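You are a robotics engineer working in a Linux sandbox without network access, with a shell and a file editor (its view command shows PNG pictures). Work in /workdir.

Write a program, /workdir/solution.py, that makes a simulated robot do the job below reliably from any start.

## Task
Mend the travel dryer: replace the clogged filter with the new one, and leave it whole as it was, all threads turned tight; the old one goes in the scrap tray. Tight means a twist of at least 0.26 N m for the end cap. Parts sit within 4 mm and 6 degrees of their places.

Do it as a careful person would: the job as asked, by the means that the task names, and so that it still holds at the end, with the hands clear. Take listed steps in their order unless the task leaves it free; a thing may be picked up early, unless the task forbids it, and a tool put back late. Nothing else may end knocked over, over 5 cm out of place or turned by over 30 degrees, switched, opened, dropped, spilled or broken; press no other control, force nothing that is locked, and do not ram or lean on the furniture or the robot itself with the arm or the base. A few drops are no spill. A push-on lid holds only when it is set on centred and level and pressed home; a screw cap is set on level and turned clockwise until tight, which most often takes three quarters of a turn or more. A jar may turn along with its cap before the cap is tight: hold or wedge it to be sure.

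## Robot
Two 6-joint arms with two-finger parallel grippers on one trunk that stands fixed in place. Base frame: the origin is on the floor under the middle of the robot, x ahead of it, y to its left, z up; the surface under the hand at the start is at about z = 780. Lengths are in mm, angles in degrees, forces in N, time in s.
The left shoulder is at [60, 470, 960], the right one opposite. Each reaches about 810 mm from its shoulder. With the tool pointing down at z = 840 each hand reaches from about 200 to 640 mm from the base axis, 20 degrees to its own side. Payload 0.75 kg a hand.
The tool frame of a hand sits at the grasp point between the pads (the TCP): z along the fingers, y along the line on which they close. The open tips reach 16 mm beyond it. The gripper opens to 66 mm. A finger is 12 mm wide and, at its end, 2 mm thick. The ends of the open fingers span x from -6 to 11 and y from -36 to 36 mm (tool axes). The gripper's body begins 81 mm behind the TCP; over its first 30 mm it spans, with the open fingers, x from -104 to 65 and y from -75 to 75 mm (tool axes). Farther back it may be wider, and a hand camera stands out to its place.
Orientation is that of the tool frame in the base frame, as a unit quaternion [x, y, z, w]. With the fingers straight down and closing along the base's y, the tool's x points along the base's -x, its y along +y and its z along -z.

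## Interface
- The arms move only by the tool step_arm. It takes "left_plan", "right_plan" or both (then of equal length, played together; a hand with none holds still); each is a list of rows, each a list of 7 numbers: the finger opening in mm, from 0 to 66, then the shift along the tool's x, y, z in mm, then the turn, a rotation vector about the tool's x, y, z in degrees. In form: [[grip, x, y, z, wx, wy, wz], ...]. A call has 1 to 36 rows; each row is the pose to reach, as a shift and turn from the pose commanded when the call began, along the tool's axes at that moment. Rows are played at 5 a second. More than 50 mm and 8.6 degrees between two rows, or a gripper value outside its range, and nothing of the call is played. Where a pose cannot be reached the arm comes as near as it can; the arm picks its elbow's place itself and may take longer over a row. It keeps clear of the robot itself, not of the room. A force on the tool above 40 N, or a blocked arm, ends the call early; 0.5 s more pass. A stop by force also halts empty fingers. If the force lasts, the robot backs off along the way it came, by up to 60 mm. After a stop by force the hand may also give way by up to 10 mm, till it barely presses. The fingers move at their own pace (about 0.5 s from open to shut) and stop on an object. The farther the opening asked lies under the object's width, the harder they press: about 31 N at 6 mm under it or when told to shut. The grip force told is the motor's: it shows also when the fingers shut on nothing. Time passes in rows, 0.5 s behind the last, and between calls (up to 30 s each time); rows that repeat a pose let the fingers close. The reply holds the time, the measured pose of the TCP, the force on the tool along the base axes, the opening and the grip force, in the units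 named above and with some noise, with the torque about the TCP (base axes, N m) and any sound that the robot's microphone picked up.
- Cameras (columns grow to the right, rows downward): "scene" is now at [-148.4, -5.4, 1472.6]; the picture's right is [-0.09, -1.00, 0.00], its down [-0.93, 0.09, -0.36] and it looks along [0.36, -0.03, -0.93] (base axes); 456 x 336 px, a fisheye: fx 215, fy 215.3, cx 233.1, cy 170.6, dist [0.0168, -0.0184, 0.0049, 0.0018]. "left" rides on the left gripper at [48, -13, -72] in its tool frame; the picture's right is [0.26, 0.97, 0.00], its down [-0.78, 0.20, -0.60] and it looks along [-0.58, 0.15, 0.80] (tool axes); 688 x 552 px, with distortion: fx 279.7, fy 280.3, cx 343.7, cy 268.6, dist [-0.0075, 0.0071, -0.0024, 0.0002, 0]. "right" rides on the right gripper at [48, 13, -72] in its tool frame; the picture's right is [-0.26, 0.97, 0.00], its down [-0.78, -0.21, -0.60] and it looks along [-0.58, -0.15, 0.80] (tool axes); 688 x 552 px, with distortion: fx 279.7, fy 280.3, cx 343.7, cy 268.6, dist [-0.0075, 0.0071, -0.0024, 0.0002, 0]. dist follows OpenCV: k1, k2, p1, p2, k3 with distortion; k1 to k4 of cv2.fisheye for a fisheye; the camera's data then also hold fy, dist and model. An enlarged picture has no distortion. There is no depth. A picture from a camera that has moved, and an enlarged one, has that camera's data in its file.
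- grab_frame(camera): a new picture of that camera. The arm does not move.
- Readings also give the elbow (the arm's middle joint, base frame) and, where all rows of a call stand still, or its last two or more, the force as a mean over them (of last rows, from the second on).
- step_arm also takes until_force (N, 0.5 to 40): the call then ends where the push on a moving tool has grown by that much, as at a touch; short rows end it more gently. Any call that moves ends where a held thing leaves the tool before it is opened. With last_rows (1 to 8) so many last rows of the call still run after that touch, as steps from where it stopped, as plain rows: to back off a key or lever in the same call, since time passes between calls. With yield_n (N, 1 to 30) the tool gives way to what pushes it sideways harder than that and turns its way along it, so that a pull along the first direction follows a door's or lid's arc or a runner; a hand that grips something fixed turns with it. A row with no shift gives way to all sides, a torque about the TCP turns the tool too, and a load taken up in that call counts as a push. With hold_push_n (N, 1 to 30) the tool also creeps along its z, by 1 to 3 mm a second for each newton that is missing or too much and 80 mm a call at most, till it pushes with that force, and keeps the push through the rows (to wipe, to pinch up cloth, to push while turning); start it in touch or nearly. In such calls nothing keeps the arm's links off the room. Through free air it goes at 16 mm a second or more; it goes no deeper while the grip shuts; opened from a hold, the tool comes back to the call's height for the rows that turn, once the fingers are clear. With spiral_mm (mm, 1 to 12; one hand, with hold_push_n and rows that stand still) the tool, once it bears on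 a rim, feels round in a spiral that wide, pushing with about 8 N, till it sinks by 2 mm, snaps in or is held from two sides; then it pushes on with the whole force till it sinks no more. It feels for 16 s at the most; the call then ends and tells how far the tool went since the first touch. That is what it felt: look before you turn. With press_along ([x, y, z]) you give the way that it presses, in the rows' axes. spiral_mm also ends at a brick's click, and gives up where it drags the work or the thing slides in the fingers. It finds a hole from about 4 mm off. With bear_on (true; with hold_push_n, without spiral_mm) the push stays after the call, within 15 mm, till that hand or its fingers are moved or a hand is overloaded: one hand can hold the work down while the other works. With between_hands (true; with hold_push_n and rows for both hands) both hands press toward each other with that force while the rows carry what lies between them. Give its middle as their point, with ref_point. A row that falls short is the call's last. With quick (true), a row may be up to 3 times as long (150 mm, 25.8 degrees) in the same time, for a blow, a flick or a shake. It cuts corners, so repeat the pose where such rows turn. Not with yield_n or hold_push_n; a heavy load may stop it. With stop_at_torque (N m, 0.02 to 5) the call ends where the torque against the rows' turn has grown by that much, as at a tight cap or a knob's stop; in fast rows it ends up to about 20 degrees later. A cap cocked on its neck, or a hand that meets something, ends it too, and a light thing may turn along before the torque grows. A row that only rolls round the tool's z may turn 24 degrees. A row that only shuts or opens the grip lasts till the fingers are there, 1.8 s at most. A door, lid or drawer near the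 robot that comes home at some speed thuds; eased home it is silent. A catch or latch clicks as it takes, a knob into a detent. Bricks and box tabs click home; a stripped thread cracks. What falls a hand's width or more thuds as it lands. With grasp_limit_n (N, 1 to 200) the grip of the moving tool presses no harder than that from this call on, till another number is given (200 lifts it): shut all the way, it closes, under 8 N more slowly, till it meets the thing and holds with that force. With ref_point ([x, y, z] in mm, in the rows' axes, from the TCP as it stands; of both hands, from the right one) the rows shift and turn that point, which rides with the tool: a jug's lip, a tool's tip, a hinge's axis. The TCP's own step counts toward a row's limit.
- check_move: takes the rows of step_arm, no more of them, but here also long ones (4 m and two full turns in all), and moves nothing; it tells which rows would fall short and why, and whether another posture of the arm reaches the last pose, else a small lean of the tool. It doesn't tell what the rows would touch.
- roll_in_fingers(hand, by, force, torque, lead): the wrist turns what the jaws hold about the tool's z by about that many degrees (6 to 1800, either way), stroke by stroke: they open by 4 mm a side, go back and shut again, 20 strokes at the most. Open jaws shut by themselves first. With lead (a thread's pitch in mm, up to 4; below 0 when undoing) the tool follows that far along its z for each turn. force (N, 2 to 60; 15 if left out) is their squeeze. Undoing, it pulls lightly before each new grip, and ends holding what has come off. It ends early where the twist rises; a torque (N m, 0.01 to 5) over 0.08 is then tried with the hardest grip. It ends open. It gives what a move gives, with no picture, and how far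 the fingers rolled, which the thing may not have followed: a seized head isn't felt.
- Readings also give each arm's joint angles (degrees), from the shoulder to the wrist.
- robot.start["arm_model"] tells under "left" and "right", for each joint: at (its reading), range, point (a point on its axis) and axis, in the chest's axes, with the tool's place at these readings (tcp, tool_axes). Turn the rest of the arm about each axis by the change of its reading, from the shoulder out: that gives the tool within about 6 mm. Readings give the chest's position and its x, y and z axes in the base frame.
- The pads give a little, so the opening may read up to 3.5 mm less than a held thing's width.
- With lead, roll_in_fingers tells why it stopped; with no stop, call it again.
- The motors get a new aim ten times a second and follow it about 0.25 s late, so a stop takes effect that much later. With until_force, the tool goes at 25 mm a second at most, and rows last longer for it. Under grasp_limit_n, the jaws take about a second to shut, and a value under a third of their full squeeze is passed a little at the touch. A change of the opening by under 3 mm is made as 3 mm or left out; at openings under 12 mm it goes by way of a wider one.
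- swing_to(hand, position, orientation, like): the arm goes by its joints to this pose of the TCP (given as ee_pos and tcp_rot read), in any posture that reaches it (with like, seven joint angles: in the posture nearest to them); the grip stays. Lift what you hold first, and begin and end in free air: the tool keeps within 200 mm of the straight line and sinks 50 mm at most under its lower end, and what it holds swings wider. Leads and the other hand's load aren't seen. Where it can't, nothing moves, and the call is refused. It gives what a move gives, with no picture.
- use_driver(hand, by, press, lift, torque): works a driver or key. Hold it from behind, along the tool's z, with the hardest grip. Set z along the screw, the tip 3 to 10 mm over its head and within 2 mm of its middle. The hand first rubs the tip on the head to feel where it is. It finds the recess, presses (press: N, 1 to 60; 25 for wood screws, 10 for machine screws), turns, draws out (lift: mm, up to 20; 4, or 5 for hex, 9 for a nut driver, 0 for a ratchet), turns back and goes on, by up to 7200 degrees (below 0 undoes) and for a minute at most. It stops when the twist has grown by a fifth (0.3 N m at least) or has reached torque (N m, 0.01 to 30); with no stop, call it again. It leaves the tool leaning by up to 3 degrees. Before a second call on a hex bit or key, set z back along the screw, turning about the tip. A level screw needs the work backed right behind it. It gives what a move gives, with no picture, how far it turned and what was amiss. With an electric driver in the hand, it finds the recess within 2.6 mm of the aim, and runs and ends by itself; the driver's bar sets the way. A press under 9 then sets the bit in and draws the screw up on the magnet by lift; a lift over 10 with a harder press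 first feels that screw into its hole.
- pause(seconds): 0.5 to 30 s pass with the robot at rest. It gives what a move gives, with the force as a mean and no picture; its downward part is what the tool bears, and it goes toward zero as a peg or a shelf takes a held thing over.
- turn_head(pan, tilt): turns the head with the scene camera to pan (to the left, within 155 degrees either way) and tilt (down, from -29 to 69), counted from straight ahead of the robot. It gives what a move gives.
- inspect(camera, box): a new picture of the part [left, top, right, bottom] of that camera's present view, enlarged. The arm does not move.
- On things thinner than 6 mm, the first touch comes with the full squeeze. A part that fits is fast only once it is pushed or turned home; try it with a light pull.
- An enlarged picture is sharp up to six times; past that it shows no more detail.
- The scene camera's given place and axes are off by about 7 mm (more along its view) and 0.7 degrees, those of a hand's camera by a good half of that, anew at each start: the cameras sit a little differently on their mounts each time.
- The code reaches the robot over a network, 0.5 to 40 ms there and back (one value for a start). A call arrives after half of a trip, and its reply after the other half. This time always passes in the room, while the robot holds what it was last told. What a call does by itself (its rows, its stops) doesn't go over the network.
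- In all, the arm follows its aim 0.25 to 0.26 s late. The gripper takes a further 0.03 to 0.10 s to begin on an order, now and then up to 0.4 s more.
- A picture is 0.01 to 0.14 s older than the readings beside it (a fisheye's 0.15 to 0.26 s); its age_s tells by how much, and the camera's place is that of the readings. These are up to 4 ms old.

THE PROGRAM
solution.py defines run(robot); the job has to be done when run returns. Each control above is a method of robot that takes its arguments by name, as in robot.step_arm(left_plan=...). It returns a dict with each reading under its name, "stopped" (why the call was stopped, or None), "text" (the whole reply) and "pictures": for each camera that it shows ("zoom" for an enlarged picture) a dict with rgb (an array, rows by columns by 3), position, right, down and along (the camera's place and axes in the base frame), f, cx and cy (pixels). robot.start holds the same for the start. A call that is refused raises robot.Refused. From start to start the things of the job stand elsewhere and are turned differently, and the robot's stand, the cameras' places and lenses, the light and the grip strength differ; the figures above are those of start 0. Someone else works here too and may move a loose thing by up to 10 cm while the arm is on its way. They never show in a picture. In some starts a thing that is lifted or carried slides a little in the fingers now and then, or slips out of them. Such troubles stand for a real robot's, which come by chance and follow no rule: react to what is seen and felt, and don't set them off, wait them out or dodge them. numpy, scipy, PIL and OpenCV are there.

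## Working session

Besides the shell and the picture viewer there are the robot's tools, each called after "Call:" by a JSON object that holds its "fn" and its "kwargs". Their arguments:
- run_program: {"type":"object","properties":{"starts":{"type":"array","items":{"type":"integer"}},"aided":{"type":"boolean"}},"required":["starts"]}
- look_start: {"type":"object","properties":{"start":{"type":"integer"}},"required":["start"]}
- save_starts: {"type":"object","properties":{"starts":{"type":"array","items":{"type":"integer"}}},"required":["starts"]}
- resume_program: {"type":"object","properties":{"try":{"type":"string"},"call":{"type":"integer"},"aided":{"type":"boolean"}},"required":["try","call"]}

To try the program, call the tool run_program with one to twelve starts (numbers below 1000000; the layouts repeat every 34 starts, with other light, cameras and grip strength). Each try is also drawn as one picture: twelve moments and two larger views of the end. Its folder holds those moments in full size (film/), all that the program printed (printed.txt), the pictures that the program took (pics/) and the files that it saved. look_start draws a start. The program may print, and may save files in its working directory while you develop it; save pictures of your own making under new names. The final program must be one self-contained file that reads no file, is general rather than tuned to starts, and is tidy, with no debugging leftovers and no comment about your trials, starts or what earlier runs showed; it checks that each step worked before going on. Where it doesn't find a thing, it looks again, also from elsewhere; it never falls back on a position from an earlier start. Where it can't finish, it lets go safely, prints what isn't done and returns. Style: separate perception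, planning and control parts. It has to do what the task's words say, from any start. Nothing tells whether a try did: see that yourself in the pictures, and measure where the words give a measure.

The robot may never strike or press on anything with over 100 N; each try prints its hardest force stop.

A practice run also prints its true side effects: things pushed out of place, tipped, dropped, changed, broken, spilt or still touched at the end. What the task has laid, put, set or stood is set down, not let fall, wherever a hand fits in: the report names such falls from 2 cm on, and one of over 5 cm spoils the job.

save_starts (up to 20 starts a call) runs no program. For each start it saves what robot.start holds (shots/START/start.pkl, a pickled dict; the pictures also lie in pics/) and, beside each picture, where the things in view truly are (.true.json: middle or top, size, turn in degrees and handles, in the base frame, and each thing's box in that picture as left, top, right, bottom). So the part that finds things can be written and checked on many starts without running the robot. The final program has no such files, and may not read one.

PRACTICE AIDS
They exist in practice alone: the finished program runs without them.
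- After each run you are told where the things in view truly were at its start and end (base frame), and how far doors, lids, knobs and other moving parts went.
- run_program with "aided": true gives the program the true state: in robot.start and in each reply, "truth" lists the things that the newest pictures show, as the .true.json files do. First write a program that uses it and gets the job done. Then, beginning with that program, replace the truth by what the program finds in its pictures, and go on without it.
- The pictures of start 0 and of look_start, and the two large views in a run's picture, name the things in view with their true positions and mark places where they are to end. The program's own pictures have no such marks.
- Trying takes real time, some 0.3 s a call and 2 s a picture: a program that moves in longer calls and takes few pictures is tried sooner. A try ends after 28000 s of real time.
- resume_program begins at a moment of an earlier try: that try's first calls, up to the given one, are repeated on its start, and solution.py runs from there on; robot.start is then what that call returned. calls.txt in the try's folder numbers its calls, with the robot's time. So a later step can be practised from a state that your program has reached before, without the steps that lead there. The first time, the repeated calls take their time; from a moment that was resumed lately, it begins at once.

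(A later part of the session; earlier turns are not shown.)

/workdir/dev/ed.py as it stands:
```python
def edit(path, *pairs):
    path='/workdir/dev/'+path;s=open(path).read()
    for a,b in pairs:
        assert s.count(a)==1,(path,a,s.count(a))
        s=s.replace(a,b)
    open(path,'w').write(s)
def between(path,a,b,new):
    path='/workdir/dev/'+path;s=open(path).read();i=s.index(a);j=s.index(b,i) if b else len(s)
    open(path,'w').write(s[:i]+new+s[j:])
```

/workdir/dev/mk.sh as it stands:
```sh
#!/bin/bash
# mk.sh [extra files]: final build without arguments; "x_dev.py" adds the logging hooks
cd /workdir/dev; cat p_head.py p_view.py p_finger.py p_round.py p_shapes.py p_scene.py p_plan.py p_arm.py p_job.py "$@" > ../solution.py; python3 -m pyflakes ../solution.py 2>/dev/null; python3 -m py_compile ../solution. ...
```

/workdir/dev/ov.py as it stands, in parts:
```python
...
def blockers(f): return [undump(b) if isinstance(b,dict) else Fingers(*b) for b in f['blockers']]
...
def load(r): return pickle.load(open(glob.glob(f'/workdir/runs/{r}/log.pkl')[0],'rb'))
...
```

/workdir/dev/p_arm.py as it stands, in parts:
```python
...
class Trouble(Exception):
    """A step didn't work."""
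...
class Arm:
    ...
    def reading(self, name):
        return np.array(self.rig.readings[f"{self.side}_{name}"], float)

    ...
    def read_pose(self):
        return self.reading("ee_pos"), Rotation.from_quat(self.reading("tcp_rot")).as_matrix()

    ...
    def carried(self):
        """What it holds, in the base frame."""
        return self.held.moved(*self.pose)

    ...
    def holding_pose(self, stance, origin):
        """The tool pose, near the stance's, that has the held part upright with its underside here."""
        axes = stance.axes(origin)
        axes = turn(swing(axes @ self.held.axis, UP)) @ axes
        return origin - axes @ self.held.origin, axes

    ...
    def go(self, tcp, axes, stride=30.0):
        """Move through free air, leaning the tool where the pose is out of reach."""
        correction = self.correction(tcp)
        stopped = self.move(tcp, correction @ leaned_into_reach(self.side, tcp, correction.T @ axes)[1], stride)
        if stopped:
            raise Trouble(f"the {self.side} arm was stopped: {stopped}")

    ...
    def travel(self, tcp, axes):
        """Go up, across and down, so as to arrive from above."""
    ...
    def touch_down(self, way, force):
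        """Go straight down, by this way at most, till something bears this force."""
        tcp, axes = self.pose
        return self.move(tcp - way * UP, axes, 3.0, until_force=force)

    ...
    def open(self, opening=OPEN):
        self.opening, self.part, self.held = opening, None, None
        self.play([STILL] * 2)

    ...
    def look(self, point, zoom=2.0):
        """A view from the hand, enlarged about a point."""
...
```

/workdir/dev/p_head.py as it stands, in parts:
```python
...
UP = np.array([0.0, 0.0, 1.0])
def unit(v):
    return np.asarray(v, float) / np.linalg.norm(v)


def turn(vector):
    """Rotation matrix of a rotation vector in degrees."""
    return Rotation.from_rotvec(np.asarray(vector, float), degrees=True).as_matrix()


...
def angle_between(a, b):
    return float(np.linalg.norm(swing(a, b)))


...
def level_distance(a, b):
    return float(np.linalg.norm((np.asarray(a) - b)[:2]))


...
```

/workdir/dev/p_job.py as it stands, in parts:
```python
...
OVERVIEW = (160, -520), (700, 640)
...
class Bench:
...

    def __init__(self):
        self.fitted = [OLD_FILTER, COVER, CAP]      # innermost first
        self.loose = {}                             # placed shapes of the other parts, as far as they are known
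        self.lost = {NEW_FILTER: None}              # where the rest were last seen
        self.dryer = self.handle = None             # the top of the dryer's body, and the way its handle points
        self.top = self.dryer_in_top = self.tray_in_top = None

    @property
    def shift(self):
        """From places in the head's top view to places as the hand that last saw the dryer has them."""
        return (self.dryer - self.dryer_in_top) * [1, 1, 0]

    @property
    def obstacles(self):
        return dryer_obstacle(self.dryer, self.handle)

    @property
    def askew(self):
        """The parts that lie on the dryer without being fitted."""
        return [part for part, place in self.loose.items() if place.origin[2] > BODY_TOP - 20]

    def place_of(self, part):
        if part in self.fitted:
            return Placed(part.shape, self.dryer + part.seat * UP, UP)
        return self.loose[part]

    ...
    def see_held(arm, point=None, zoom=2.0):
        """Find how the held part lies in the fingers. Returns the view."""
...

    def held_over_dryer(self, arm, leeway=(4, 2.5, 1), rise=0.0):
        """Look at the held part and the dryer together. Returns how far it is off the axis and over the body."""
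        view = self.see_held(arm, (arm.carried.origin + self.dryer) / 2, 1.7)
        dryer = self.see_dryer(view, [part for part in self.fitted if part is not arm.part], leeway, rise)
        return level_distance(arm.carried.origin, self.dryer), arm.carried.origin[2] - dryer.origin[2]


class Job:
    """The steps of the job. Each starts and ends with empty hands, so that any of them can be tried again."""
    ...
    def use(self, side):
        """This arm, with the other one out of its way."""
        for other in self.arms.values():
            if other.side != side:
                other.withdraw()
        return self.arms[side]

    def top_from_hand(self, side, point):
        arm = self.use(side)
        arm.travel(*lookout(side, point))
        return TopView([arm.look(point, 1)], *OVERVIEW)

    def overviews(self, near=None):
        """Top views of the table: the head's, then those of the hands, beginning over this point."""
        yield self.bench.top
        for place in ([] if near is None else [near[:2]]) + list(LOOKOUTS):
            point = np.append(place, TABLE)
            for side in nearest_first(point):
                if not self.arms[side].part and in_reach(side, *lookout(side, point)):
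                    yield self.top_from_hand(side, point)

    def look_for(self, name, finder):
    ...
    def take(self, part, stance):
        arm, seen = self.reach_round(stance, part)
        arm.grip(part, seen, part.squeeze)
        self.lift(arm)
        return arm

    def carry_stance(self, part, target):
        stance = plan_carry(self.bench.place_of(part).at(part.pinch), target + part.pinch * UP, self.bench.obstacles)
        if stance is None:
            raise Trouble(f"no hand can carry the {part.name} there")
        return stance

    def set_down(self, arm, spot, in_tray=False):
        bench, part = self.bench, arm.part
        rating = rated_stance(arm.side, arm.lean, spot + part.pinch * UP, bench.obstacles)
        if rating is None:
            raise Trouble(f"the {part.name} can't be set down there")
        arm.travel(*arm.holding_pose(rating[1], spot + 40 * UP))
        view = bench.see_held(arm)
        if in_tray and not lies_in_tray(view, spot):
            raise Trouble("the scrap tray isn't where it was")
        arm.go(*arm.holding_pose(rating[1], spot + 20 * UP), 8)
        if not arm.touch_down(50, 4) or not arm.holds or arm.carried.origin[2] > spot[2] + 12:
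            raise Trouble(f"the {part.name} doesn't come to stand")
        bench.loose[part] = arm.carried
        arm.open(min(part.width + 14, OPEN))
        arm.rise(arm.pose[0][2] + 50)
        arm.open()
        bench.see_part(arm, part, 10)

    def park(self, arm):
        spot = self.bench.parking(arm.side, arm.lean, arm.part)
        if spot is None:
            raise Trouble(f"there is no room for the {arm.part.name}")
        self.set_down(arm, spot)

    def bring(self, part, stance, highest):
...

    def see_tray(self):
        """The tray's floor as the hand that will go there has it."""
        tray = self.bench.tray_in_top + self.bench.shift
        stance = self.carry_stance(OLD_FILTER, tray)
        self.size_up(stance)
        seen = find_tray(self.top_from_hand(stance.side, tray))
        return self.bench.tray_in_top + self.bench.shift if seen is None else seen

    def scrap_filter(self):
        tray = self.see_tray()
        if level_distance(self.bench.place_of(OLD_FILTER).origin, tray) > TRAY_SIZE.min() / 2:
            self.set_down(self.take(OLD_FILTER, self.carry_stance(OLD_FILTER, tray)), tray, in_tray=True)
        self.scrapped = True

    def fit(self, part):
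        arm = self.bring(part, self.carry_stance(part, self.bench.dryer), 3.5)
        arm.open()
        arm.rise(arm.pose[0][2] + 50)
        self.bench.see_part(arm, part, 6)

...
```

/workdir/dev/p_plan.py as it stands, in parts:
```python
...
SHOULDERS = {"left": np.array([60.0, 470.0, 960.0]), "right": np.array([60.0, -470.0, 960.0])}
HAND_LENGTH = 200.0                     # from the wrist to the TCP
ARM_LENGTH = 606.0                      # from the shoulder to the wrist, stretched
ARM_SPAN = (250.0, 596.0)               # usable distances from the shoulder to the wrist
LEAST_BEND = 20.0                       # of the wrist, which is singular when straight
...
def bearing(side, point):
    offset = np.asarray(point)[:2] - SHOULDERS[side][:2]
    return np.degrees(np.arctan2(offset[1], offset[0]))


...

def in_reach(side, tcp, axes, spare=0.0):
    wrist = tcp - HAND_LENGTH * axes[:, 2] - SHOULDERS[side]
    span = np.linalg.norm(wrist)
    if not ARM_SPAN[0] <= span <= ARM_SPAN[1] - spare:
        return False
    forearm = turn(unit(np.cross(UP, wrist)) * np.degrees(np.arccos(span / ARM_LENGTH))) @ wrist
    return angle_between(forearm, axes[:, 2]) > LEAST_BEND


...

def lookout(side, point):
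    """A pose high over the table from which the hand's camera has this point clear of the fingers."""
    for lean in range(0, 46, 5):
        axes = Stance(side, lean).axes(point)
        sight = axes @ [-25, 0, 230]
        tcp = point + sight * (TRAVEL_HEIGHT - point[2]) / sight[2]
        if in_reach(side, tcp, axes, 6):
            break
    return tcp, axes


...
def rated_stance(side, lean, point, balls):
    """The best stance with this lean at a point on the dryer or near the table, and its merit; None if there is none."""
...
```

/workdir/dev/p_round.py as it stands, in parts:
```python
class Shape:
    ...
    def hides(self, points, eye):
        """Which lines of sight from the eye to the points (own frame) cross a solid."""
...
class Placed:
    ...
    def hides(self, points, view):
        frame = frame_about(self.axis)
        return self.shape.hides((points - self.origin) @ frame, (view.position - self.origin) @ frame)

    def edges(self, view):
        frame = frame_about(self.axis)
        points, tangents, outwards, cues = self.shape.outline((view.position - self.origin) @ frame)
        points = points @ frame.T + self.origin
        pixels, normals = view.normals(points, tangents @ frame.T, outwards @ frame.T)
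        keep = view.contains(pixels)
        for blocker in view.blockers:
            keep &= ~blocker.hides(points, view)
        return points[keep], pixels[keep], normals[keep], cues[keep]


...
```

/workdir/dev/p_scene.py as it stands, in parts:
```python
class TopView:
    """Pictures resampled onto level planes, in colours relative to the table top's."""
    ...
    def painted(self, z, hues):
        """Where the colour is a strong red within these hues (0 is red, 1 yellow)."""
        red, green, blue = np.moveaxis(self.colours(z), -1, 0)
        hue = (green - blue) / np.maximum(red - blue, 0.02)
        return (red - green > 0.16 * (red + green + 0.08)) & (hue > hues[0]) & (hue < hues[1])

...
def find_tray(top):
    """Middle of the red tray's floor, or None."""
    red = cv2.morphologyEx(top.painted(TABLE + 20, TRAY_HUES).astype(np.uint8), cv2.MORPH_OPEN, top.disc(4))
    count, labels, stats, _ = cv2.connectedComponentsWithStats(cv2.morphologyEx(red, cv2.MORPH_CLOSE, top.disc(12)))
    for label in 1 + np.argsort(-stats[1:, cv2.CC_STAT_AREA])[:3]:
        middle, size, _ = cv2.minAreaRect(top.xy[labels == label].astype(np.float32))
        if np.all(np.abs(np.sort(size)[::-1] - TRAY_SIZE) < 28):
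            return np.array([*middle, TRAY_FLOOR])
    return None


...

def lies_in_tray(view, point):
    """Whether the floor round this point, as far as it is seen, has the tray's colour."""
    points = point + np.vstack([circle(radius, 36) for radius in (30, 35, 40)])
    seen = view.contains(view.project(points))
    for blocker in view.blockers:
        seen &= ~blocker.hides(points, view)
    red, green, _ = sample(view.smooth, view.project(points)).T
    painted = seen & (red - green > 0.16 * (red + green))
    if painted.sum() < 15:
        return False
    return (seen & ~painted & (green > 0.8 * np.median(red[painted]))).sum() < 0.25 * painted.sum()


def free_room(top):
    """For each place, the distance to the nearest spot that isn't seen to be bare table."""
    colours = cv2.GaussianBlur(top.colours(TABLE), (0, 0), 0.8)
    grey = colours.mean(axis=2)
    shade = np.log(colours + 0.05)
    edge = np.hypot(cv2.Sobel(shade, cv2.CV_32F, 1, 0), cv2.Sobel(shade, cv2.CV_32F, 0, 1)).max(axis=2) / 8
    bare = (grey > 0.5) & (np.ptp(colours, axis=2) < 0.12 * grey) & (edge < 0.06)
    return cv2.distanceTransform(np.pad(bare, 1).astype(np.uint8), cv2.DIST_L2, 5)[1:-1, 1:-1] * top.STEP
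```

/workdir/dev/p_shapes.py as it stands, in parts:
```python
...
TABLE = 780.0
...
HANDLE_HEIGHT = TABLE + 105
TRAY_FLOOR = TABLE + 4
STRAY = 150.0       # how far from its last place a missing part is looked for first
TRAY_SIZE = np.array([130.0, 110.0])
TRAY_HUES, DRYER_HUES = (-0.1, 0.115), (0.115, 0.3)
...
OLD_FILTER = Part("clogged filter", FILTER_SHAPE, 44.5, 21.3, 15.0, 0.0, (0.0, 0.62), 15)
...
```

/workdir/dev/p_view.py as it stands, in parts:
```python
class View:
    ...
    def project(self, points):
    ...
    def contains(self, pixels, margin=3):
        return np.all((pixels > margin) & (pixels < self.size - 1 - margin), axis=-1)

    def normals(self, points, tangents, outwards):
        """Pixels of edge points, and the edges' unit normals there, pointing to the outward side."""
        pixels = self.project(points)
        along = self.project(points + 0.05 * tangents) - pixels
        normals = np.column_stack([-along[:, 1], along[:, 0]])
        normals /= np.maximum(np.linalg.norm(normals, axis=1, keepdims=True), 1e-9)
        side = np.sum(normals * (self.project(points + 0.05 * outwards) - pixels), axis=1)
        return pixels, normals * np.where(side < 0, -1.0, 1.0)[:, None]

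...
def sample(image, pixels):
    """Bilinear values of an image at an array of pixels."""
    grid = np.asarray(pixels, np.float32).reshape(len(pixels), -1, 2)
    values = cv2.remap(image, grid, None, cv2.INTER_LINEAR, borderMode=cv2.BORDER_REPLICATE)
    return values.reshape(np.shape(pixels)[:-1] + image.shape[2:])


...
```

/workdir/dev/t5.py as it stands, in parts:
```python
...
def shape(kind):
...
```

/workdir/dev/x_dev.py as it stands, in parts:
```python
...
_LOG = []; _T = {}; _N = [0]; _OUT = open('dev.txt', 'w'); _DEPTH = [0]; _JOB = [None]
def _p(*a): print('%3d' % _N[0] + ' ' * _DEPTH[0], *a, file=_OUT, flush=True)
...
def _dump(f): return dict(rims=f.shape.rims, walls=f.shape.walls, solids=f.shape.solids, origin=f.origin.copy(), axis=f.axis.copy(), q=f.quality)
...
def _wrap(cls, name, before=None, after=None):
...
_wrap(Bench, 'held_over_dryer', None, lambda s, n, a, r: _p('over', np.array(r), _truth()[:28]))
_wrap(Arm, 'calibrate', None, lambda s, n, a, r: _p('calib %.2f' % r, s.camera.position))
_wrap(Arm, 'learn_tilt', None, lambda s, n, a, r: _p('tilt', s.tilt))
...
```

```bash
cd /workdir; python3 dev/sum.py '030_*'; for s in 1 13 24 3; do echo == $s; awk '/> scrap_filter/,/< set_down/' runs/030_start$s/dev.txt | grep -v creep | cut -c1-210; done
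```

```text
== 1
128 > scrap_filter
128  > see_tray
134   #23 sizeup_dryer q0.64 [380.7  28.1 921.1] d [ 6.7 12.7  1.1] tilt [-0.2 -3.1] tool [20.4  1.3 99.8] [ 2.6 18.5]
134   tilt [2.8 1.5 0. ]
137   #24 sizeup_dryer q0.60 [374.4  29.  921.8] d [-0.8  0.5  1.8] tilt [ 0.4 -0.1] tool [32.6  2.  95.8] [ 0.  19.8]
137   tilt [2.7 1.9 0. ]
140  < see_tray [ 369.  -202.4  784. ] 
140  > take clogged filter Stance(side='right', lean=20, swivel=0.0)
144   #26 sizeup_dryer q0.61 [373.8  28.4 922. ] d [-0.3  0.2  2. ] tilt [0. 0.] tool [ 36.2   0.3 100. ] [-0.4 20.6]
144   tilt [2.6 2.  0. ]
144   #26 see_on q0.77 [374.8  28.5 920.8] d [ 1.   0.1 -1.2] tilt [-0.2  0.3] tool [ 36.   -0.4 101.3] [-0.5 20.9]
149   #27 see_dryer q0.58 [373.7  28.7 921. ] d [-0.2  0.3 -1. ] tilt [-0.2  0.1] tool [13.6  0.4 47.2] [ 0.3 19.9]
149   #27 see_on q0.75 [374.6  28.7 920.6] d [ 0.9  0.  -0.3] tilt [-0.3  0.2] tool [13.2 -0.3 47.7] [ 0.2 20. ]
157   grip 15.0 r t215 [371.3  25.5 939. ] F [-0.9, -2.6, 0.8] M [-0.04, -0.06, 0.02] w 43.6 14.7 sw-0 cap[322,313,788]/-24/0 cov[4
157   > lift right
170    #28 see_held q0.88 [373.5  28.  993.1] d [0.3 0.1 0.2] tilt [-0.1  0.1] tool [ 1.7 -0.2 18.7] [-0.1 19.9]
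170   < lift  cap[322,313,788]/-24/0 cov[435,285,792]/-21/0 old[377,22,1003]/-50/0 new[357,182,799]/-52/0 dry[415,-25,872]/-51/0
170  < take right 
170  > set_down right [ 369.  -202.4  784. ]
173   #29 see_held q0.93 [ 372.5 -198.1  833.8] d [-0.1  0.   0. ] tilt [ 1.3 -0.9] tool [ 1.7 -0.1 18.6] [-0.2 19.9]
174   ! right hand out of reach, approached as far as the arm can: row 3 (row 3: the arm can't take that pose from this posture; short by 8.0 mm and 6.0 degrees)
175    ! stopped in row 15 (right hand): the force on the tool changed by as much as was asked; the commanded pose now lies on the row's line, as far along as the tool got
175   touch_down 50.0 4.0 r t235 [ 366.  -203.9  800.5] F [1.1, 1.2, 0.1] M [-0.03, -0.1, -0.01] w 43.6 13.9 sw-1 
177   ! right hand out of reach, approached as far as the arm can: row 1 (row 1: the arm can't take that pose from this posture; short by 8.0 mm and 0.0 degrees)
180   #30 see_part q0.90 [ 378.6 -196.2  786.4] d [6.1 2.4 2.6] tilt [1.3 1.5] tool [13.3 -2.1 62.2] [-2.  30.5]
180  < set_down  cap[322,313,788]/-24/0 cov[435,285,792]/-21/0 old[388,-209,795]/-72/0 new[357,182,799]/-52/0 dry[415,-25,872]/-51/0
== 13
108 > scrap_filter
108  > see_tray
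114   #22 sizeup_dryer q0.59 [358.3  32.2 921. ] d [2.1 3.9 1. ] tilt [-0.2 -3. ] tool [29.3  1.9 98.4] [ 2.4 18.7]
114   tilt [2.7 1.4 0. ]
117  < see_tray [ 318.4 -232.2  784. ] 
117  > take clogged filter Stance(side='right', lean=20, swivel=0.0)
121   #24 sizeup_dryer q0.59 [352.3  33.3 922.1] d [-0.7  0.8  2.1] tilt [0.2 0. ] tool [35.2  1.7 97.9] [-0.4 20.3]
121   tilt [2.5 1.6 0. ]
121   #24 see_on q0.76 [352.   33.5 921.2] d [-0.2  0.1 -0.9] tilt [0.1 0.1] tool [35.2  2.2 98.8] [-0.5 20.3]
126   #25 see_dryer q0.54 [352.1  33.7 921. ] d [-0.2  0.8 -1. ] tilt [-0.  -0.2] tool [11.9  0.2 45.9] [ 0.3 19.4]
126   #25 see_on q0.79 [351.9  33.6 921.1] d [-0.2 -0.1  0.1] tilt [-0.2 -0. ] tool [12.1  0.3 45.7] [ 0.2 19.7]
134   grip 15.0 r t194 [351.5  32.5 943.7] F [1.1, 2.1, 6.9] M [-0.16, 0.07, -0.02] w 43.7 12.9 sw-0 cap[292,327,788]/-55/0 cov[4
134   > lift right
148    #26 see_held q0.93 [ 353.1   35.9 1000. ] d [ 1.4  2.1 -0.1] tilt [ 0.3 -0.1] tool [ 4.5 -0.2 22.5] [-0.3 20.5]
148   < lift  cap[292,327,788]/-55/0 cov[448,202,792]/-57/0 old[356,28,1010]/-76/0 new[323,192,799]/-93/0 dry[366,-34,872]/-81/0
148  < take right 
148  > set_down right [ 318.4 -232.2  784. ]
151   #27 see_held q0.88 [ 321.5 -231.2  833.4] d [-0.   0.2  0.1] tilt [ 0.7 -0.9] tool [ 4.4  0.  22.5] [-0.4 20.5]
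153    ! stopped in row 8 (right hand): the force on the tool changed by as much as was asked; the commanded pose now lies on the row's line, as far along as the tool got
153   touch_down 50.0 4.0 r t214 [ 316.7 -231.9  808.3] F [0.8, 0.1, 2.4] M [0.24, -0.04, 0.06] w 43.7 13.0 sw-31 
157   #28 see_part q0.89 [ 321.9 -231.6  786.4] d [ 1.5 -0.5  0.7] tilt [1.5 0.5] tool [13.8  1.2 63.3] [-2.1 19.9]
157  < set_down  cap[292,327,788]/-55/0 cov[448,202,792]/-57/0 old[324,-247,795]/-127/0 new[323,192,799]/-93/0 dry[366,-34,872]/-81/0
== 24
137 > scrap_filter
137  > see_tray
143   #27 sizeup_dryer q0.86 [459.8  78.  919.1] d [ 4.4 -1.6 -0.9] tilt [-3.1 -2.8] tool [64.2 -6.2 86.4] [ 4.4 41.4]
143   tilt [ 4.  -0.9  0. ]
146  < see_tray [ 415.7 -129.3  784. ] 
146  > take clogged filter Stance(side='right', lean=40, swivel=0.0)
150   #29 sizeup_dryer q0.85 [454.4  84.  919.9] d [-0.2  0.3 -0.1] tilt [-0.   0.3] tool [58.4 -1.6 78. ] [-0.5 40.3]
150   tilt [ 3.8 -1.1  0. ]
150   #29 see_on q0.75 [454.6  85.  919.2] d [ 0.1  1.  -0.7] tilt [ 0.2 -0.1] tool [58.4 -0.7 78.9] [-0.5 40. ]
156   #30 see_dryer q0.62 [454.1  85.  919.3] d [-0.9  1.  -0.7] tilt [ 0.5 -0.5] tool [24.2  0.9 39.7] [ 0.3 38.9]
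156   #30 see_on q0.75 [453.6  85.5 919.3] d [-0.5  0.5  0. ] tilt [ 0.5 -0.6] tool [24.1  1.6 39.8] [ 0.3 38.9]
165   grip 15.0 r t245 [450.9  81.5 938.9] F [2.5, 4.1, 6.3] M [-0.16, 0.07, 0.01] w 44.2 12.2 sw0 cap[365,381,788]/179/0 cov[5
165   > lift right
178    #31 see_held q0.94 [453.1  85.8 991.1] d [0.5 0.6 0.1] tilt [ 1.1 -1.1] tool [ 8.4 -0.  18.5] [ 0.2 38.9]
178   < lift  cap[365,381,788]/179/0 cov[543,270,792]/-126/0 old[456,81,1003]/-146/1 new[422,268,799]/-86/0 dry[406,46,872]/-147/0
178  < take right 
178  > set_down right [ 415.7 -129.3  784. ]
181   #32 see_held q0.94 [ 418.1 -129.   835.9] d [ 0.9  0.3 -0. ] tilt [ 0.9 -1.1] tool [ 7.8  0.  19. ] [ 0.1 38.7]
183    ! stopped in row 7 (right hand): the force on the tool changed by as much as was asked; the commanded pose now lies on the row's line, as far along as the tool got
183   touch_down 50.0 4.0 r t264 [ 411.2 -129.8  808.2] F [1.2, 0.5, 3.4] M [0.24, -0.03, 0.12] w 43.5 13.9 sw-30 
187   #33 see_part q0.91 [ 418.1 -128.7  788.5] d [ 1.2 -0.4  0. ] tilt [ 1.6 -0.7] tool [28.5  4.1 54.9] [-2.4 36.7]
187  < set_down  cap[365,381,788]/179/0 cov[543,270,792]/-126/0 old[418,-144,795]/172/0 new[422,268,799]/-86/0 dry[406,46,872]/-147/0
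== 3
159 > scrap_filter
159  > see_tray
163   #30 sizeup_dryer q0.61 [446.3 -50.3 922.8] d [ 0.1 -1.   2.8] tilt [-0.3 -0. ] tool [15.8 -2.8 96.3] [ 0.3 15.2]
163   tilt [-2.9 -0.7  0. ]
166  < see_tray [ 353.1 -308.8  784. ] 
166  > take clogged filter Stance(side='right', lean=15, swivel=0.0)
170   #32 sizeup_dryer q0.61 [446.4 -49.7 922.7] d [0.1 0.  2.7] tilt [ 0. -0.] tool [16.7 -0.5 96.3] [-0.3 14.9]
170   tilt [-2.9 -0.7  0. ]
170   #32 see_on q0.73 [447.2 -50.  921.9] d [ 0.8 -0.3 -0.8] tilt [-0.1  0. ] tool [16.5 -1.3 97.2] [-0.3 15. ]
178   #33 see_dryer q0.55 [446.  -49.  922.6] d [-0.2  0.8 -0. ] tilt [-0. -0.] tool [10.   0.4 47.1] [-0.  14.8]
178   #33 see_on q0.68 [446.8 -49.2 922.3] d [ 0.7 -0.3 -0.4] tilt [0. 0.] tool [ 9.8 -0.3 47.5] [-0.1 14.8]
184   grip 15.0 r t262 [443.9 -51.5 943.5] F [0.6, 1.3, 1.1] M [-0.07, 0.06, 0.01] w 43.9 12.1 sw-0 cap[324,-142,788]/-126/0 cov
184   > lift right
196    #34 see_held q0.81 [ 446.5  -49.8 1002.1] d [-0.3 -0.   0.1] tilt [ 0.  -0.7] tool [ 2.1  0.2 21.3] [ 0.2 14.6]
196   < lift  cap[324,-142,788]/-126/0 cov[306,32,792]/-60/0 old[446,-46,1011]/-80/1 new[397,121,799]/-114/0 dry[460,-104,872]/-76/0
196  < take right 
196  > set_down right [ 353.1 -308.8  784. ]
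199   #35 see_held q0.92 [ 357.4 -307.1  828.2] d [-0.1 -0.2 -0.1] tilt [ 0.7 -1.1] tool [ 2.3  0.1 21.4] [ 0.2 14.8]
201    ! stopped in row 10 (right hand): the force on the tool changed by as much as was asked; the commanded pose now lies on the row's line, as far along as the tool got
201   touch_down 50.0 4.0 r t282 [ 351.1 -307.7  804.7] F [1.7, 0.7, 0.4] M [-0.02, -0.08, -0.01] w 43.9 12.1 sw0 
205   #36 see_part q0.93 [ 353.4 -306.4  784. ] d [-0.6 -0.4  0.5] tilt [-0.7 -0.1] tool [ 7.7 -1.  64.2] [ 0.7 13.8]
205  < set_down  cap[324,-142,788]/-126/0 cov[306,32,792]/-60/0 old[353,-304,795]/-97/0 new[397,121,799]/-114/0 dry[460,-104,872]/-76/0Traceback (most recent call last):
  File "/workdir/dev/sum.py", line 10, in <module>
    tw=[re.search(r'M \[(.*?)\]',L[i-1])[1].split(',')[2].strip() for i,l in enumerate(L) if '< tighten True' in l]
        ~~~~~~~~~~~~~~~~~~~~~~~~~~~~~~~~^^^
TypeError: 'NoneType' object is not subscriptable
```

```bash
cd /workdir; sed -i 's/for i,l in enumerate(L) if .< tighten True. in l\]/for i,l in enumerate(L) if "< tighten True" in l]/; s/re.search(r.M \\\[(.\*?)\\\].,L\[i-1\])/re.search(r"M \\[(.*?)\\]",L[i-2])/' dev/sum.py; python3 dev/sum.py '030_*'; python3 - <<'E'
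import pickle,numpy as np
L=pickle.load(open('/workdir/runs/030_start1/log.pkl','rb'))
for i in (28,29,30):
    r=L[i]['read'];print(L[i]['n'],r['right_ee_pos'],r['right_tcp_rot'],r['right_joint angles'],r['right_elbow'])
s=pickle.load(open('/workdir/shots/1/start.pkl','rb'))
for j in s['arm_model']['right']['joints'] if 'joints' in s['arm_model']['right'] else s['arm_model']['right'].items(): print(j)
E
sed -n 171,181p runs/030_start1/calls.txt | cut -c1-400
```

```text
030_start1 l0/155 l12/60 on: (1.1,-0.2) (1.3,-0.7) (0.2,30.3) Mz 0.57 F10@323 q: sear0.81 size0.60 on0.68 drye0.42 cap0.64 held0.61 part0.71 off? T tt 1
      174 ! right hand out of reach, approached as far as the arm can: row 3 (row 3: the arm can't take that pose from this posture; sho
      177 ! right hand out of reach, approached as far as the arm can: row 1 (row 1: the arm can't take that pose from this posture; sho
030_start3 r20/55 r16/60 on: (0.4,0.2) (1.2,-0.3) (0.2,29.6) Mz 0.71 F10@223 q: sear0.52 size0.53 on0.64 drye0.44 cap0.66 held0.58 part0.05 off? FT tt 1
      268 RAISED take Trouble("the mesh cover isn't where it was") cap[324,-142,788]/-126/0 cov[298,-32,792]/-61/0 old[353,-304,795]/-97/0 new[445,-45,931]/-126/0 dry[460,-104,872]/-76/0
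030_start13 l0/155 l0/155 on: (0.3,-0.) (1.4,-0.5) (0.,29.6) Mz 0.52 F10@335 q: sear0.80 size0.59 on0.68 drye0.40 cap0.67 held0.61 part0.68 off? T tt 1
      328 ! left hand out of reach, approached as far as the arm can: row 1 (row 1: the arm can't take that pose from this posture; shor
030_start24 l12/60 l12/60 l12/60 on: (0.3,-0.1) (1.1,-0.6) (0.1,29.5) Mz 0.52 F10@423 q: sear0.73 size0.50 on0.66 drye0.44 cap0.71 held0.66 part0.03 off? T tt 1
      299 RAISED take Trouble("the end cap isn't where it was") cap[433,399,788]/179/0 cov[455,79,932]/-147/0 old[418,-144,795]/172/0 new[456,79,931]/-98/0 dry[406,46,872]/-147/0
170 [370.8, 24.1, 1011.2] [-0.478, 0.858, 0.071, 0.176] [58.8, 32.2, 0.0, 55.0, -3.0, 71.1, 1.0] [168.9, -290.1, 1182.2]
173 [368.5, -201.5, 851.8] [-0.346, 0.916, 0.052, 0.197] [42.3, 10.7, 0.0, 123.4, -7.1, 22.6, 6.9] [144.1, -392.8, 1244.0]
180 [362.1, -207.4, 846.8] [-0.334, 0.901, 0.075, 0.268] [42.8, 8.6, 0.0, 132.0, -26.3, 8.0, 27.1] [136.1, -399.0, 1247.9]
('at', [60.47, 16.26, 0.0, 63.26, -0.04, 101.44, 60.13])
('range', [[-175.0, 175.0], [-104.0, 70.0], [0.0, 0.0], [2.0, 178.0], [-175.0, 175.0], [-105.0, 126.0], [-175.0, 175.0]])
('point', [[60.0, -470.0, -48.0], [60.0, -470.0, 0.0], [60.0, -470.0, 0.0], [129.6, -347.2, 271.3], [226.5, -176.0, 307.7], [275.0, -90.5, 325.8], [274.2, -92.1, 221.1]])
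('axis', [[0.0, 0.0, 1.0], [-0.8701, 0.4929, 0.0], [0.0, 0.0, 0.0], [-0.8701, 0.4929, 0.0], [0.4847, 0.8556, 0.1817], [-0.87, 0.493, -0.0006], [-0.0078, -0.0151, -0.9999]])
('slides', [False, False, False, False, False, False, False])
('tcp', [273.5, -93.5, 126.1])
('tool_axes', [[-1.0, -0.0049, 0.0071], [-0.005, 0.9999, -0.015], [-0.007, -0.0151, -0.9999]])
171 228.7 s step_arm
172 230.6 s step_arm
173 230.6 s inspect
174 231.9 s step_arm
175 235.3 s step_arm
176 236.4 s step_arm
177 237.5 s step_arm
178 238.8 s step_arm
179 239.9 s step_arm
180 239.9 s inspect
181 242.4 s step_arm
```

```bash
cd /workdir/dev; cat > y10.py <<'E'
def _run(robot):
    job = Job(robot); arm = job.arms['right']; rig = job.rig
    tcp, axes = arm.read_pose
    _p(tcp, arm.reading('joint angles'))
    def chk(name, rows):
        t = robot.check_move(right_plan=[[0.0] + [float(v) for v in r] for r in rows])['text']
        _p(name, ' '.join(l for l in t.split('\n') if not l.startswith(('left_', 'right_', 'chest', 'head', 'time_s')))[:420])
    down = axes.T @ -UP
    chk('down8', [[*(down * 7.5 * k), 0, 0, 0] for k in range(1, 10)])
    chk('down3', [[*(down * 3 * k), 0, 0, 0] for k in range(1, 24)])
    chk('down30', [[*(down * 30 * k), 0, 0, 0] for k in range(1, 3)])
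    for rx in (-3, 3):
        chk('down8 rx%d' % rx, [[*(down * 7.5 * k), rx * min(k / 3, 1), 0, 0] for k in range(1, 10)])
    for ry in (-5, -3, 3, 5):
        chk('down8 ry%d' % ry, [[*(down * 7.5 * k), 0, ry * min(k / 3, 1), 0] for k in range(1, 10)])
    for sw in (-45, -30, 30, 45):
        rv = -down * sw
        chk('sw%d' % sw, [[0, 0, 0, *(rv * k / 6)] for k in range(1, 7)] + [[*(down * 7.5 * k), *rv] for k in range(1, 10)])
    for k in range(8):
        r = robot.step_arm(right_plan=[[0.0, *[float(v) for v in down * 4], 0, 0, 0]]); rig.readings = r
        _p(arm.read_pose[0], arm.reading('joint angles'), [l for l in r['text'].split('\n') if 'reach' in l])
E
./mk.sh x_dev.py y10.py; sed -n '/^32[0-9]/p' ../runs/030_start13/dev.txt | cut -c1-260
```

```text
320  creep True err [-0.6 -0.1 -1.3] 0.2 l t410 [356.3  26.6 964.7] F [5.3, -7.8, 1.3] M [0.12, 0.01, -0.01] w 65.8 0.1 sw155
321  grip 25.0 l t412 [356.2  26.7 965. ] F [3.2, -4.9, -0.9] M [0.0, -0.04, -0.03] w 55.6 22.6 sw155 cap[355,25,954]/-66/0 cov[35
322   spin -310.2 l t420 [357.   27.8 963.9] F [0.6, -1.2, 0.8] M [-0.02, -0.03, 0.03] w 55.6 22.3 sw-155 
322  screwed 1018 slant 0.2
324  spin 309.6 l t425 [355.2  26.6 962.8] F [1.5, -3.7, -0.5] M [-0.08, -0.04, -0.02] w 65.5 0.0 sw154 
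325  #55 see_cap q0.71 [357.1  27.5 945.5] d [-0.  -0.2 -0.5] tilt [-0.6  0.1] tool [-0.7 -2.  17.3] [-0.2  0.6]
326  grip 25.0 l t426 [355.4  26.9 963. ] F [2.2, -2.4, 0.1] M [0.07, -0.02, -0.04] w 55.6 22.5 sw154 cap[354,26,952]/-15/1 cov[35
327    ! stopped in row 10 (left hand): the torque grew by the amount asked; the commanded pose is now the measured one
327   spin -309.4 l t429 [351.6  26.6 962.7] F [-5.0, 6.4, 0.3] M [-0.3, -0.21, -0.45] w 55.6 23.1 sw86 
327  screwed 1086 slant 0.3
328  ! left hand out of reach, approached as far as the arm can: row 1 (row 1: the arm can't take that pose from this posture; short by 0.0 mm and 3.0 degrees)
329  spin -75.8 l t432 [354.4  27.6 966.8] F [-3.9, 4.2, -1.3] M [-0.14, -0.04, 0.01] w 65.8 0.0 sw10 
```

Call:
{"fn": "resume_program", "kwargs": {"try": "runs/030_start1", "call": 172, "aided": true}}

```text
start 1: the program ran to its end; ended at 236 s after 21 calls; force stops 0; side effects: td old is still touched; picture: runs/031_start1/film.png
truly, at the start (base frame, mm): dryer stand middle [402.0, -8.0, 838.0], turned -52.0 degrees; cordless travel dryer middle [414.0, -24.0, 872.0], turned -52.0 degrees; new filter middle [357.0, 182.0, 799.0], turned -52.0 degrees; mesh cover middle [377.0, 23.0, 932.0], turned -52.0 degrees; end cap middle [377.0, 23.0, 952.0], turned -52.0 degrees; scrap tray top [365.0, -202.0, 784.0], turned -79.0 degrees; filter board middle [357.0, 182.0, 784.0], turned -52.0 degrees; scrap tray middle [365.0, -202.0, 793.0], turned -79.0 degrees
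truly, at the end (base frame, mm): dryer stand middle [402.0, -8.0, 838.0], turned -52.0 degrees; cordless travel dryer middle [415.0, -25.0, 872.0], turned -51.0 degrees; new filter middle [357.0, 182.0, 799.0], turned -52.0 degrees; mesh cover middle [435.0, 285.0, 792.0], turned -21.0 degrees; end cap middle [322.0, 313.0, 788.0], turned -24.0 degrees; clogged filter middle [378.0, -208.0, 810.0], turned -70.0 degrees; scrap tray top [365.0, -202.0, 784.0], turned -79.0 degrees; scrap tray middle [365.0, -202.0, 793.0], turned -79.0 degrees; filter board middle [357.0, 182.0, 784.0], turned -52.0 degrees; dryer leaflet middle [704.0, -53.0, 913.0], turned -82.0 degrees; sideboard right door middle [252.0, -66.0, 459.0], turned to 0.0 degrees (shut 0.0, open 88.0); hairbrush middle [613.0, 436.0, 796.0], turned 9.0 degrees; sideboard top drawer middle [442.0, 402.0, 640.0], slid to 0.0 (shut 0.0, open 400.0)
truly, parts that move: sideboard top drawer slides from 0 (shut) to 400 (open) mm: 0 at the start, 0 to 0 on the way, 0 at the end; sideboard middle drawer slides from 0 (shut) to 400 (open) mm: 0 at the start, 0 to 0 on the way, 0 at the end; sideboard right door turns from 0 (shut) to 88 (open) degrees: 0 at the start, 0 to 0 on the way, 0 at the end
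```

```bash
cd /workdir; cut -c1-480 runs/031_start1/dev.txt
```

```text
  0 [ 368.6 -201.8  851.7] [ 42.3  10.7   0.  123.4  -7.1  22.6   6.9]
  0 down8 every row is in reach
  0 down3 every row is in reach
  0 down30 every row is in reach
  0 down8 rx-3 every row is in reach
  0 down8 rx3 every row is in reach
  0 down8 ry-5 every row is in reach
  0 down8 ry-3 every row is in reach
  0 down8 ry3 every row is in reach
  0 down8 ry5 every row is in reach
  0 sw-45 every row is in reach
  0 sw-30 every row is in reach
  0 sw30 every row is in reach
  0 sw45 every row is in reach
  0 [ 368.1 -202.2  847.3] [ 42.3  11.3   0.  123.7  -7.4  21.8   7.2] []
  0 [ 368.6 -202.   843.3] [ 42.3  11.9   0.  123.8  -7.8  21.1   7.7] []
  0 [ 368.1 -202.6  839.5] [ 42.3  12.4   0.  124.1  -8.2  20.4   8.2] []
  0 [ 368.7 -202.2  835.4] [ 42.3  13.1   0.  124.2  -8.5  19.6   8.5] []
  0 [ 368.3 -202.5  831.6] [ 42.3  13.6   0.  124.4  -8.8  18.9   8.8] []
  0 [ 368.6 -202.2  826.9] [ 42.3  14.3   0.  124.5  -9.2  18.1   9.2] []
  0 [ 369.1 -201.8  823.6] [ 42.3  14.9   0.  124.5  -9.5  17.5   9.5] []
  0 [ 368.9 -202.   819. ] [ 42.3  15.6   0.  124.7  -9.9  16.6   9.9] []
```

```bash
cd /workdir/dev; python3 - <<'E'
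exec(open('/workdir/dev/ed.py').read())
between('p_plan.py','def in_reach(','def lookout(','''def wrist_offset(side, tcp, axes):
    return tcp - HAND_LENGTH * axes[:, 2] - SHOULDERS[side]


def in_reach(side, tcp, axes, spare=0.0):
    wrist = wrist_offset(side, tcp, axes)
    span = np.linalg.norm(wrist)
    if not ARM_SPAN[0] <= span <= ARM_SPAN[1] - spare:
        return False
    forearm = turn(unit(np.cross(UP, wrist)) * np.degrees(np.arccos(span / ARM_LENGTH))) @ wrist
    return angle_between(forearm, axes[:, 2]) > LEAST_BEND


def leaned_into_reach(side, tcp, axes):
    """The tool's axes, leaned outward as far as the arm needs to stretch to this point."""
    across = turn(UP * bearing(side, tcp)) @ [0, -1.0, 0]
    options = (turn(across * lean) @ axes for lean in range(0, 42, 3))
    return next((option for option in options if np.linalg.norm(wrist_offset(side, tcp, option)) < ARM_SPAN[1] - 6), axes)


''')
edit('p_arm.py',("correction.T @ axes)[1], stride)","correction.T @ axes), stride)"))
edit('p_view.py',('''    def normals(self''','''    def shows(self, points):
        """Which points lie in the picture with nothing known in front of them."""
        seen = self.contains(self.project(points))
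        for blocker in self.blockers:
            seen &= ~blocker.hides(points, self)
        return seen

    def normals(self'''))
edit('p_round.py',('''        keep = view.contains(pixels)
        for blocker in view.blockers:
            keep &= ~blocker.hides(points, view)
''','''        keep = view.shows(points)
'''))
between('p_scene.py','def lies_in_tray(','def free_room(','''def follow_tray(view, guess):
    """Middle of the tray's floor from a near view that shows only a part of it, or None."""
    offsets = np.stack(np.meshgrid(*[np.arange(-135.0, 136, 3)] * 2, [0.0], indexing="ij"), -1)[:, :, 0]
    points = (guess + offsets + TRAY_DEPTH * UP).reshape(-1, 3)
    red, green, _ = sample(view.smooth, view.project(points)).T
    seen = view.shows(points).reshape(offsets.shape[:2]).astype(np.float32)
    votes = seen * np.where(red - green > 0.16 * (red + green), 1, -1).reshape(seen.shape).astype(np.float32)
    fits = []
    for angle in range(0, 180, 4):
        outline = np.all(np.abs(offsets @ turn(UP * angle))[..., :2] < TRAY_SIZE / 2, axis=-1).astype(np.float32)
        score = cv2.filter2D(votes, -1, outline, borderType=cv2.BORDER_CONSTANT) * (np.linalg.norm(offsets, axis=-1) < 50)
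        best = np.unravel_index(score.argmax(), score.shape)
        fits.append((score[best], offsets[best], cv2.filter2D(seen, -1, outline, borderType=cv2.BORDER_CONSTANT)[best]))
    score, offset, count = max(fits, key=lambda fit: fit[0])
    return guess + offset if score > max(0.6 * count, 200) and np.linalg.norm(offset) < 45 else None


''')
edit('p_scene.py',("top.painted(TABLE + 20, TRAY_HUES)","top.painted(TRAY_FLOOR + TRAY_DEPTH - 6, TRAY_HUES)"))
edit('p_shapes.py',("TRAY_FLOOR = TABLE + 4\n","TRAY_FLOOR, TRAY_DEPTH = TABLE + 4, 22.0\n"))
between('p_job.py','    def see_tray(self):','    def fit(self','''    def scrap_filter(self):
        bench = self.bench
        if level_distance(bench.place_of(OLD_FILTER).origin, bench.tray) > TRAY_SIZE.min() / 2:
            arm = self.take(OLD_FILTER, self.carry_stance(OLD_FILTER, bench.tray))
            stance = self.hover(arm, bench.tray)
            self.set_down(arm, stance, bench.see_tray(arm))
        self.scrapped = True

''')
between('p_job.py','    def set_down(self','        if not arm.touch_down(50','''    def hover(self, arm, spot):
        """Carry the held part to a little over a spot. Returns the stance in which it can be set down there."""
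        rating = rated_stance(arm.side, arm.lean, spot + arm.part.pinch * UP, self.bench.obstacles)
        if rating is None:
            raise Trouble(f"the {arm.part.name} can't be set down there")
        arm.travel(*arm.holding_pose(rating[1], spot + 42 * UP))
        self.bench.see_held(arm)
        return rating[1]

    def set_down(self, arm, stance, spot):
        bench, part = self.bench, arm.part
        if level_distance(arm.carried.origin, spot) > 12:
            arm.go(*arm.holding_pose(stance, spot + 38 * UP), 8)
        arm.go(*arm.holding_pose(stance, spot + 20 * UP), 8)
''')
edit('p_job.py',("        self.set_down(arm, spot)\n","        self.set_down(arm, self.hover(arm, spot), spot)\n"),
('''    @property
    def obstacles(self):''','''    @property
    def tray(self):
        return self.tray_in_top + self.shift

    @property
    def obstacles(self):'''),
('''    def held_over_dryer(self''','''    def see_tray(self, arm):
        """The middle of the tray's floor, under the held part."""
        view = arm.look(self.tray, 1)
        view.blockers.append(arm.carried)
        middle = follow_tray(view, self.tray)
        if middle is None:
            raise Trouble("the scrap tray isn't where it was")
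        return middle

    def held_over_dryer(self'''),
('''    def top_from_hand(self, side, point):
        arm = self.use(side)
        arm.travel(*lookout(side, point))
        return TopView([arm.look(point, 1)], *OVERVIEW)

''',''),
('''                    yield self.top_from_hand(side, point)
''','''                    arm = self.use(side)
                    arm.travel(*lookout(side, point))
                    yield TopView([arm.look(point, 1)], *OVERVIEW)
'''))
edit('x_dev.py',("_wrap(Arm, 'calibrate'","""_ft = follow_tray
def follow_tray(view, guess):
    r = _ft(view, guess); _LOG[-1]['tray'] = (view.position, view.axes, guess, [_dump(b) if isinstance(b, Placed) else (b.tcp, b.axes, b.opening) for b in view.blockers], r); _p('#%d' % (len(_LOG) - 1), 'follow_tray', guess, r); return r
_wrap(Arm, 'calibrate'"""))
E
grep -n "leaned_into_reach\|lies_in_tray" p_*.py; ./mk.sh x_dev.py; python3 - <<'E'
import json,glob
t=json.load(open(glob.glob('/workdir/shots/1/pics/*scene*.true.json')[0]))
for x in (t if isinstance(t,list) else t['things']):
    if 'tray' in x['name']: print(x)
E
```

```text
p_arm.py:121:        stopped = self.move(tcp, correction @ leaned_into_reach(self.side, tcp, correction.T @ axes), stride)
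p_plan.py:69:def leaned_into_reach(side, tcp, axes):
{'name': 'scrap tray', 'top': [365.0, -202.0, 784.0], 'size': [124.0, 104.0], 'yaw': -79.0}
{'name': 'scrap tray', 'centre': [365.0, -202.0, 793.0], 'size': [130.0, 110.0, 26.0], 'yaw': -79.0, 'tilt': 0, 'foot_top_z': [780.0, 806.0], 'box': [324, 137, 357, 171]}
```

Call:
{"fn": "run_program", "kwargs": {"starts": [25,26,27,28], "aided": true}}

```text
start 25: the program ran to its end; ended at 473 s after 355 calls; force stops 0; side effects: none; picture: runs/032_start25/film.png
truly, at the start (base frame, mm): dryer stand middle [346.0, -47.0, 838.0], turned -88.0 degrees; cordless travel dryer middle [347.0, -68.0, 872.0], turned -88.0 degrees; new filter middle [327.0, 139.0, 799.0], turned -94.0 degrees; mesh cover middle [344.0, -7.0, 932.0], turned -88.0 degrees; end cap middle [344.0, -7.0, 952.0], turned -88.0 degrees; scrap tray top [313.0, -282.0, 784.0], turned -105.0 degrees; scrap tray middle [313.0, -282.0, 793.0], turned -105.0 degrees; filter board middle [327.0, 139.0, 784.0], turned -94.0 degrees; dryer leaflet middle [661.0, -70.0, 913.0], turned -99.0 degrees
truly, at the end (base frame, mm): dryer stand middle [346.0, -47.0, 838.0], turned -88.0 degrees; cordless travel dryer middle [347.0, -68.0, 872.0], turned -88.0 degrees; new filter middle [345.0, -8.0, 931.0], turned -114.0 degrees; mesh cover middle [345.0, -9.0, 932.0], turned -90.0 degrees; end cap middle [345.0, -7.0, 952.0], turned -96.0 degrees; clogged filter middle [310.0, -280.0, 795.0], turned -128.0 degrees; scrap tray top [313.0, -282.0, 784.0], turned -105.0 degrees; scrap tray middle [313.0, -282.0, 793.0], turned -105.0 degrees; filter board middle [327.0, 139.0, 784.0], turned -94.0 degrees; hairbrush middle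 [563.0, 386.0, 796.0], turned 9.0 degrees; tail comb middle [245.0, -670.0, 759.0], turned -82.0 degrees; hair clump middle [635.0, 398.0, 816.0]; hairbrush middle [574.0, 240.0, 796.0], turned 1.0 degrees
Trouble: the right arm was stopped: stopped in row 5 (right hand): the held thing left the tool; the commanded pose is now the measured one.
The dryer is mended.

start 26: the program ran to its end; ended at 545 s after 395 calls; force stops 0; side effects: none; picture: runs/032_start26/film.png
truly, at the start (base frame, mm): dryer stand middle [329.0, -35.0, 838.0], turned -100.0 degrees; cordless travel dryer middle [326.0, -56.0, 872.0], turned -100.0 degrees; new filter middle [312.0, 176.0, 799.0], turned -60.0 degrees; mesh cover middle [336.0, 4.0, 932.0], turned -100.0 degrees; end cap middle [336.0, 4.0, 952.0], turned -100.0 degrees; scrap tray top [321.0, -248.0, 784.0], turned -94.0 degrees; filter board middle [312.0, 176.0, 784.0], turned -60.0 degrees; scrap tray middle [321.0, -248.0, 793.0], turned -94.0 degrees
truly, at the end (base frame, mm): dryer stand middle [329.0, -35.0, 838.0], turned -100.0 degrees; cordless travel dryer middle [325.0, -56.0, 872.0], turned -100.0 degrees; new filter middle [335.0, 3.0, 931.0], turned -58.0 degrees; mesh cover middle [335.0, 2.0, 932.0], turned -154.0 degrees; end cap middle [335.0, 4.0, 952.0], turned -106.0 degrees; clogged filter middle [322.0, -249.0, 795.0], turned -121.0 degrees; scrap tray top [321.0, -248.0, 784.0], turned -94.0 degrees; scrap tray middle [321.0, -248.0, 793.0], turned -94.0 degrees; filter board middle [312.0, 176.0, 784.0], turned -60.0 degrees; tail comb middle [245.0, -620.0, 759.0], turned -82.0 degrees; hairbrush middle [563.0, 436.0, 796.0], turned 9.0 degrees;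 hair clump middle [635.0, 448.0, 816.0]; hairbrush middle [574.0, 290.0, 796.0], turned 1.0 degrees; hair clump middle [646.0, 292.0, 814.0]
The dryer is mended.

start 27: the program ran to its end; ended at 440 s after 335 calls; force stops 0; side effects: none; picture: runs/032_start27/film.png
truly, at the start (base frame, mm): dryer stand middle [386.0, 166.0, 838.0], turned -81.0 degrees; cordless travel dryer middle [389.0, 146.0, 872.0], turned -81.0 degrees; new filter middle [387.0, 335.0, 799.0], turned -102.0 degrees; mesh cover middle [380.0, 205.0, 932.0], turned -81.0 degrees; end cap middle [380.0, 205.0, 952.0], turned -81.0 degrees; scrap tray top [354.0, -66.0, 784.0], turned -95.0 degrees; filter board middle [387.0, 335.0, 784.0], turned -102.0 degrees; tail comb middle [295.0, -470.0, 759.0], turned -82.0 degrees; hairbrush middle [624.0, 440.0, 796.0], turned 1.0 degrees; hair clump middle [696.0, 442.0, 814.0]; dryer leaflet middle [665.0, 117.0, 913.0], turned -70.0 degrees; hairbrush middle [613.0, 586.0, 796.0], turned 9.0 degrees
truly, at the end (base frame, mm): dryer stand middle [386.0, 166.0, 838.0], turned -82.0 degrees; cordless travel dryer middle [389.0, 146.0, 872.0], turned -82.0 degrees; mesh cover middle [381.0, 206.0, 932.0], turned -111.0 degrees; end cap middle [381.0, 206.0, 952.0], turned -87.0 degrees; clogged filter middle [353.0, -73.0, 795.0], turned -120.0 degrees; scrap tray top [354.0, -66.0, 784.0], turned -95.0 degrees; filter board middle [387.0, 335.0, 784.0], turned -102.0 degrees; tail comb middle [295.0, -470.0, 759.0], turned -82.0 degrees; scrap tray middle [354.0, -66.0, 793.0], turned -95.0 degrees
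truly, parts that move: sideboard top drawer slides from 0 (shut) to 400 (open) mm: 0 at the start, 0 to 0 on the way, 0 at the end; sideboard right door turns from 0 (shut) to 88 (open) degrees: 0 at the start, 0 to 0 on the way, 0 at the end
The dryer is mended.

start 28: the program ran to its end; ended at 478 s after 364 calls; force stops 0; side effects: none; picture: runs/032_start28/film.png
truly, at the start (base frame, mm): dryer stand middle [293.0, 76.0, 838.0], turned -88.0 degrees; cordless travel dryer middle [294.0, 55.0, 872.0], turned -88.0 degrees; new filter middle [292.0, 281.0, 799.0], turned -83.0 degrees; mesh cover middle [292.0, 116.0, 932.0], turned -88.0 degrees; end cap middle [292.0, 116.0, 952.0], turned -88.0 degrees; scrap tray top [313.0, -133.0, 784.0], turned -68.0 degrees; filter board middle [292.0, 281.0, 784.0], turned -83.0 degrees; scrap tray middle [313.0, -133.0, 793.0], turned -68.0 degrees; dryer leaflet middle [633.0, 26.0, 913.0], turned -97.0 degrees; hairbrush middle [574.0, 390.0, 796.0], turned 1.0 degrees; hair clump middle [646.0, 392.0, 814.0]
truly, at the end (base frame, mm): dryer stand middle [293.0, 76.0, 838.0], turned -88.0 degrees; cordless travel dryer middle [294.0, 55.0, 872.0], turned -89.0 degrees; new filter middle [292.0, 115.0, 931.0], turned -101.0 degrees; mesh cover middle [291.0, 115.0, 932.0], turned -89.0 degrees; end cap middle [292.0, 116.0, 952.0], turned -88.0 degrees; clogged filter middle [312.0, -132.0, 795.0], turned -78.0 degrees; scrap tray top [313.0, -133.0, 784.0], turned -68.0 degrees; filter board middle [292.0, 281.0, 784.0], turned -83.0 degrees; tail comb middle [245.0, -520.0, 759.0], turned -82.0 degrees; scrap tray middle [313.0, -133.0, 793.0], turned -68.0 degrees;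 hairbrush middle [574.0, 390.0, 796.0], turned 1.0 degrees; hairbrush middle [563.0, 536.0, 796.0], turned 9.0 degrees; hair clump middle [646.0, 392.0, 814.0]; sideboard top drawer middle [392.0, 502.0, 640.0], slid to 0.0 (shut 0.0, open 400.0); hair clump middle [635.0, 548.0, 816.0]
truly, parts that move: sideboard top drawer slides from 0 (shut) to 400 (open) mm: 0 at the start, 0 to 0 on the way, 0 at the end
The dryer is mended.
```

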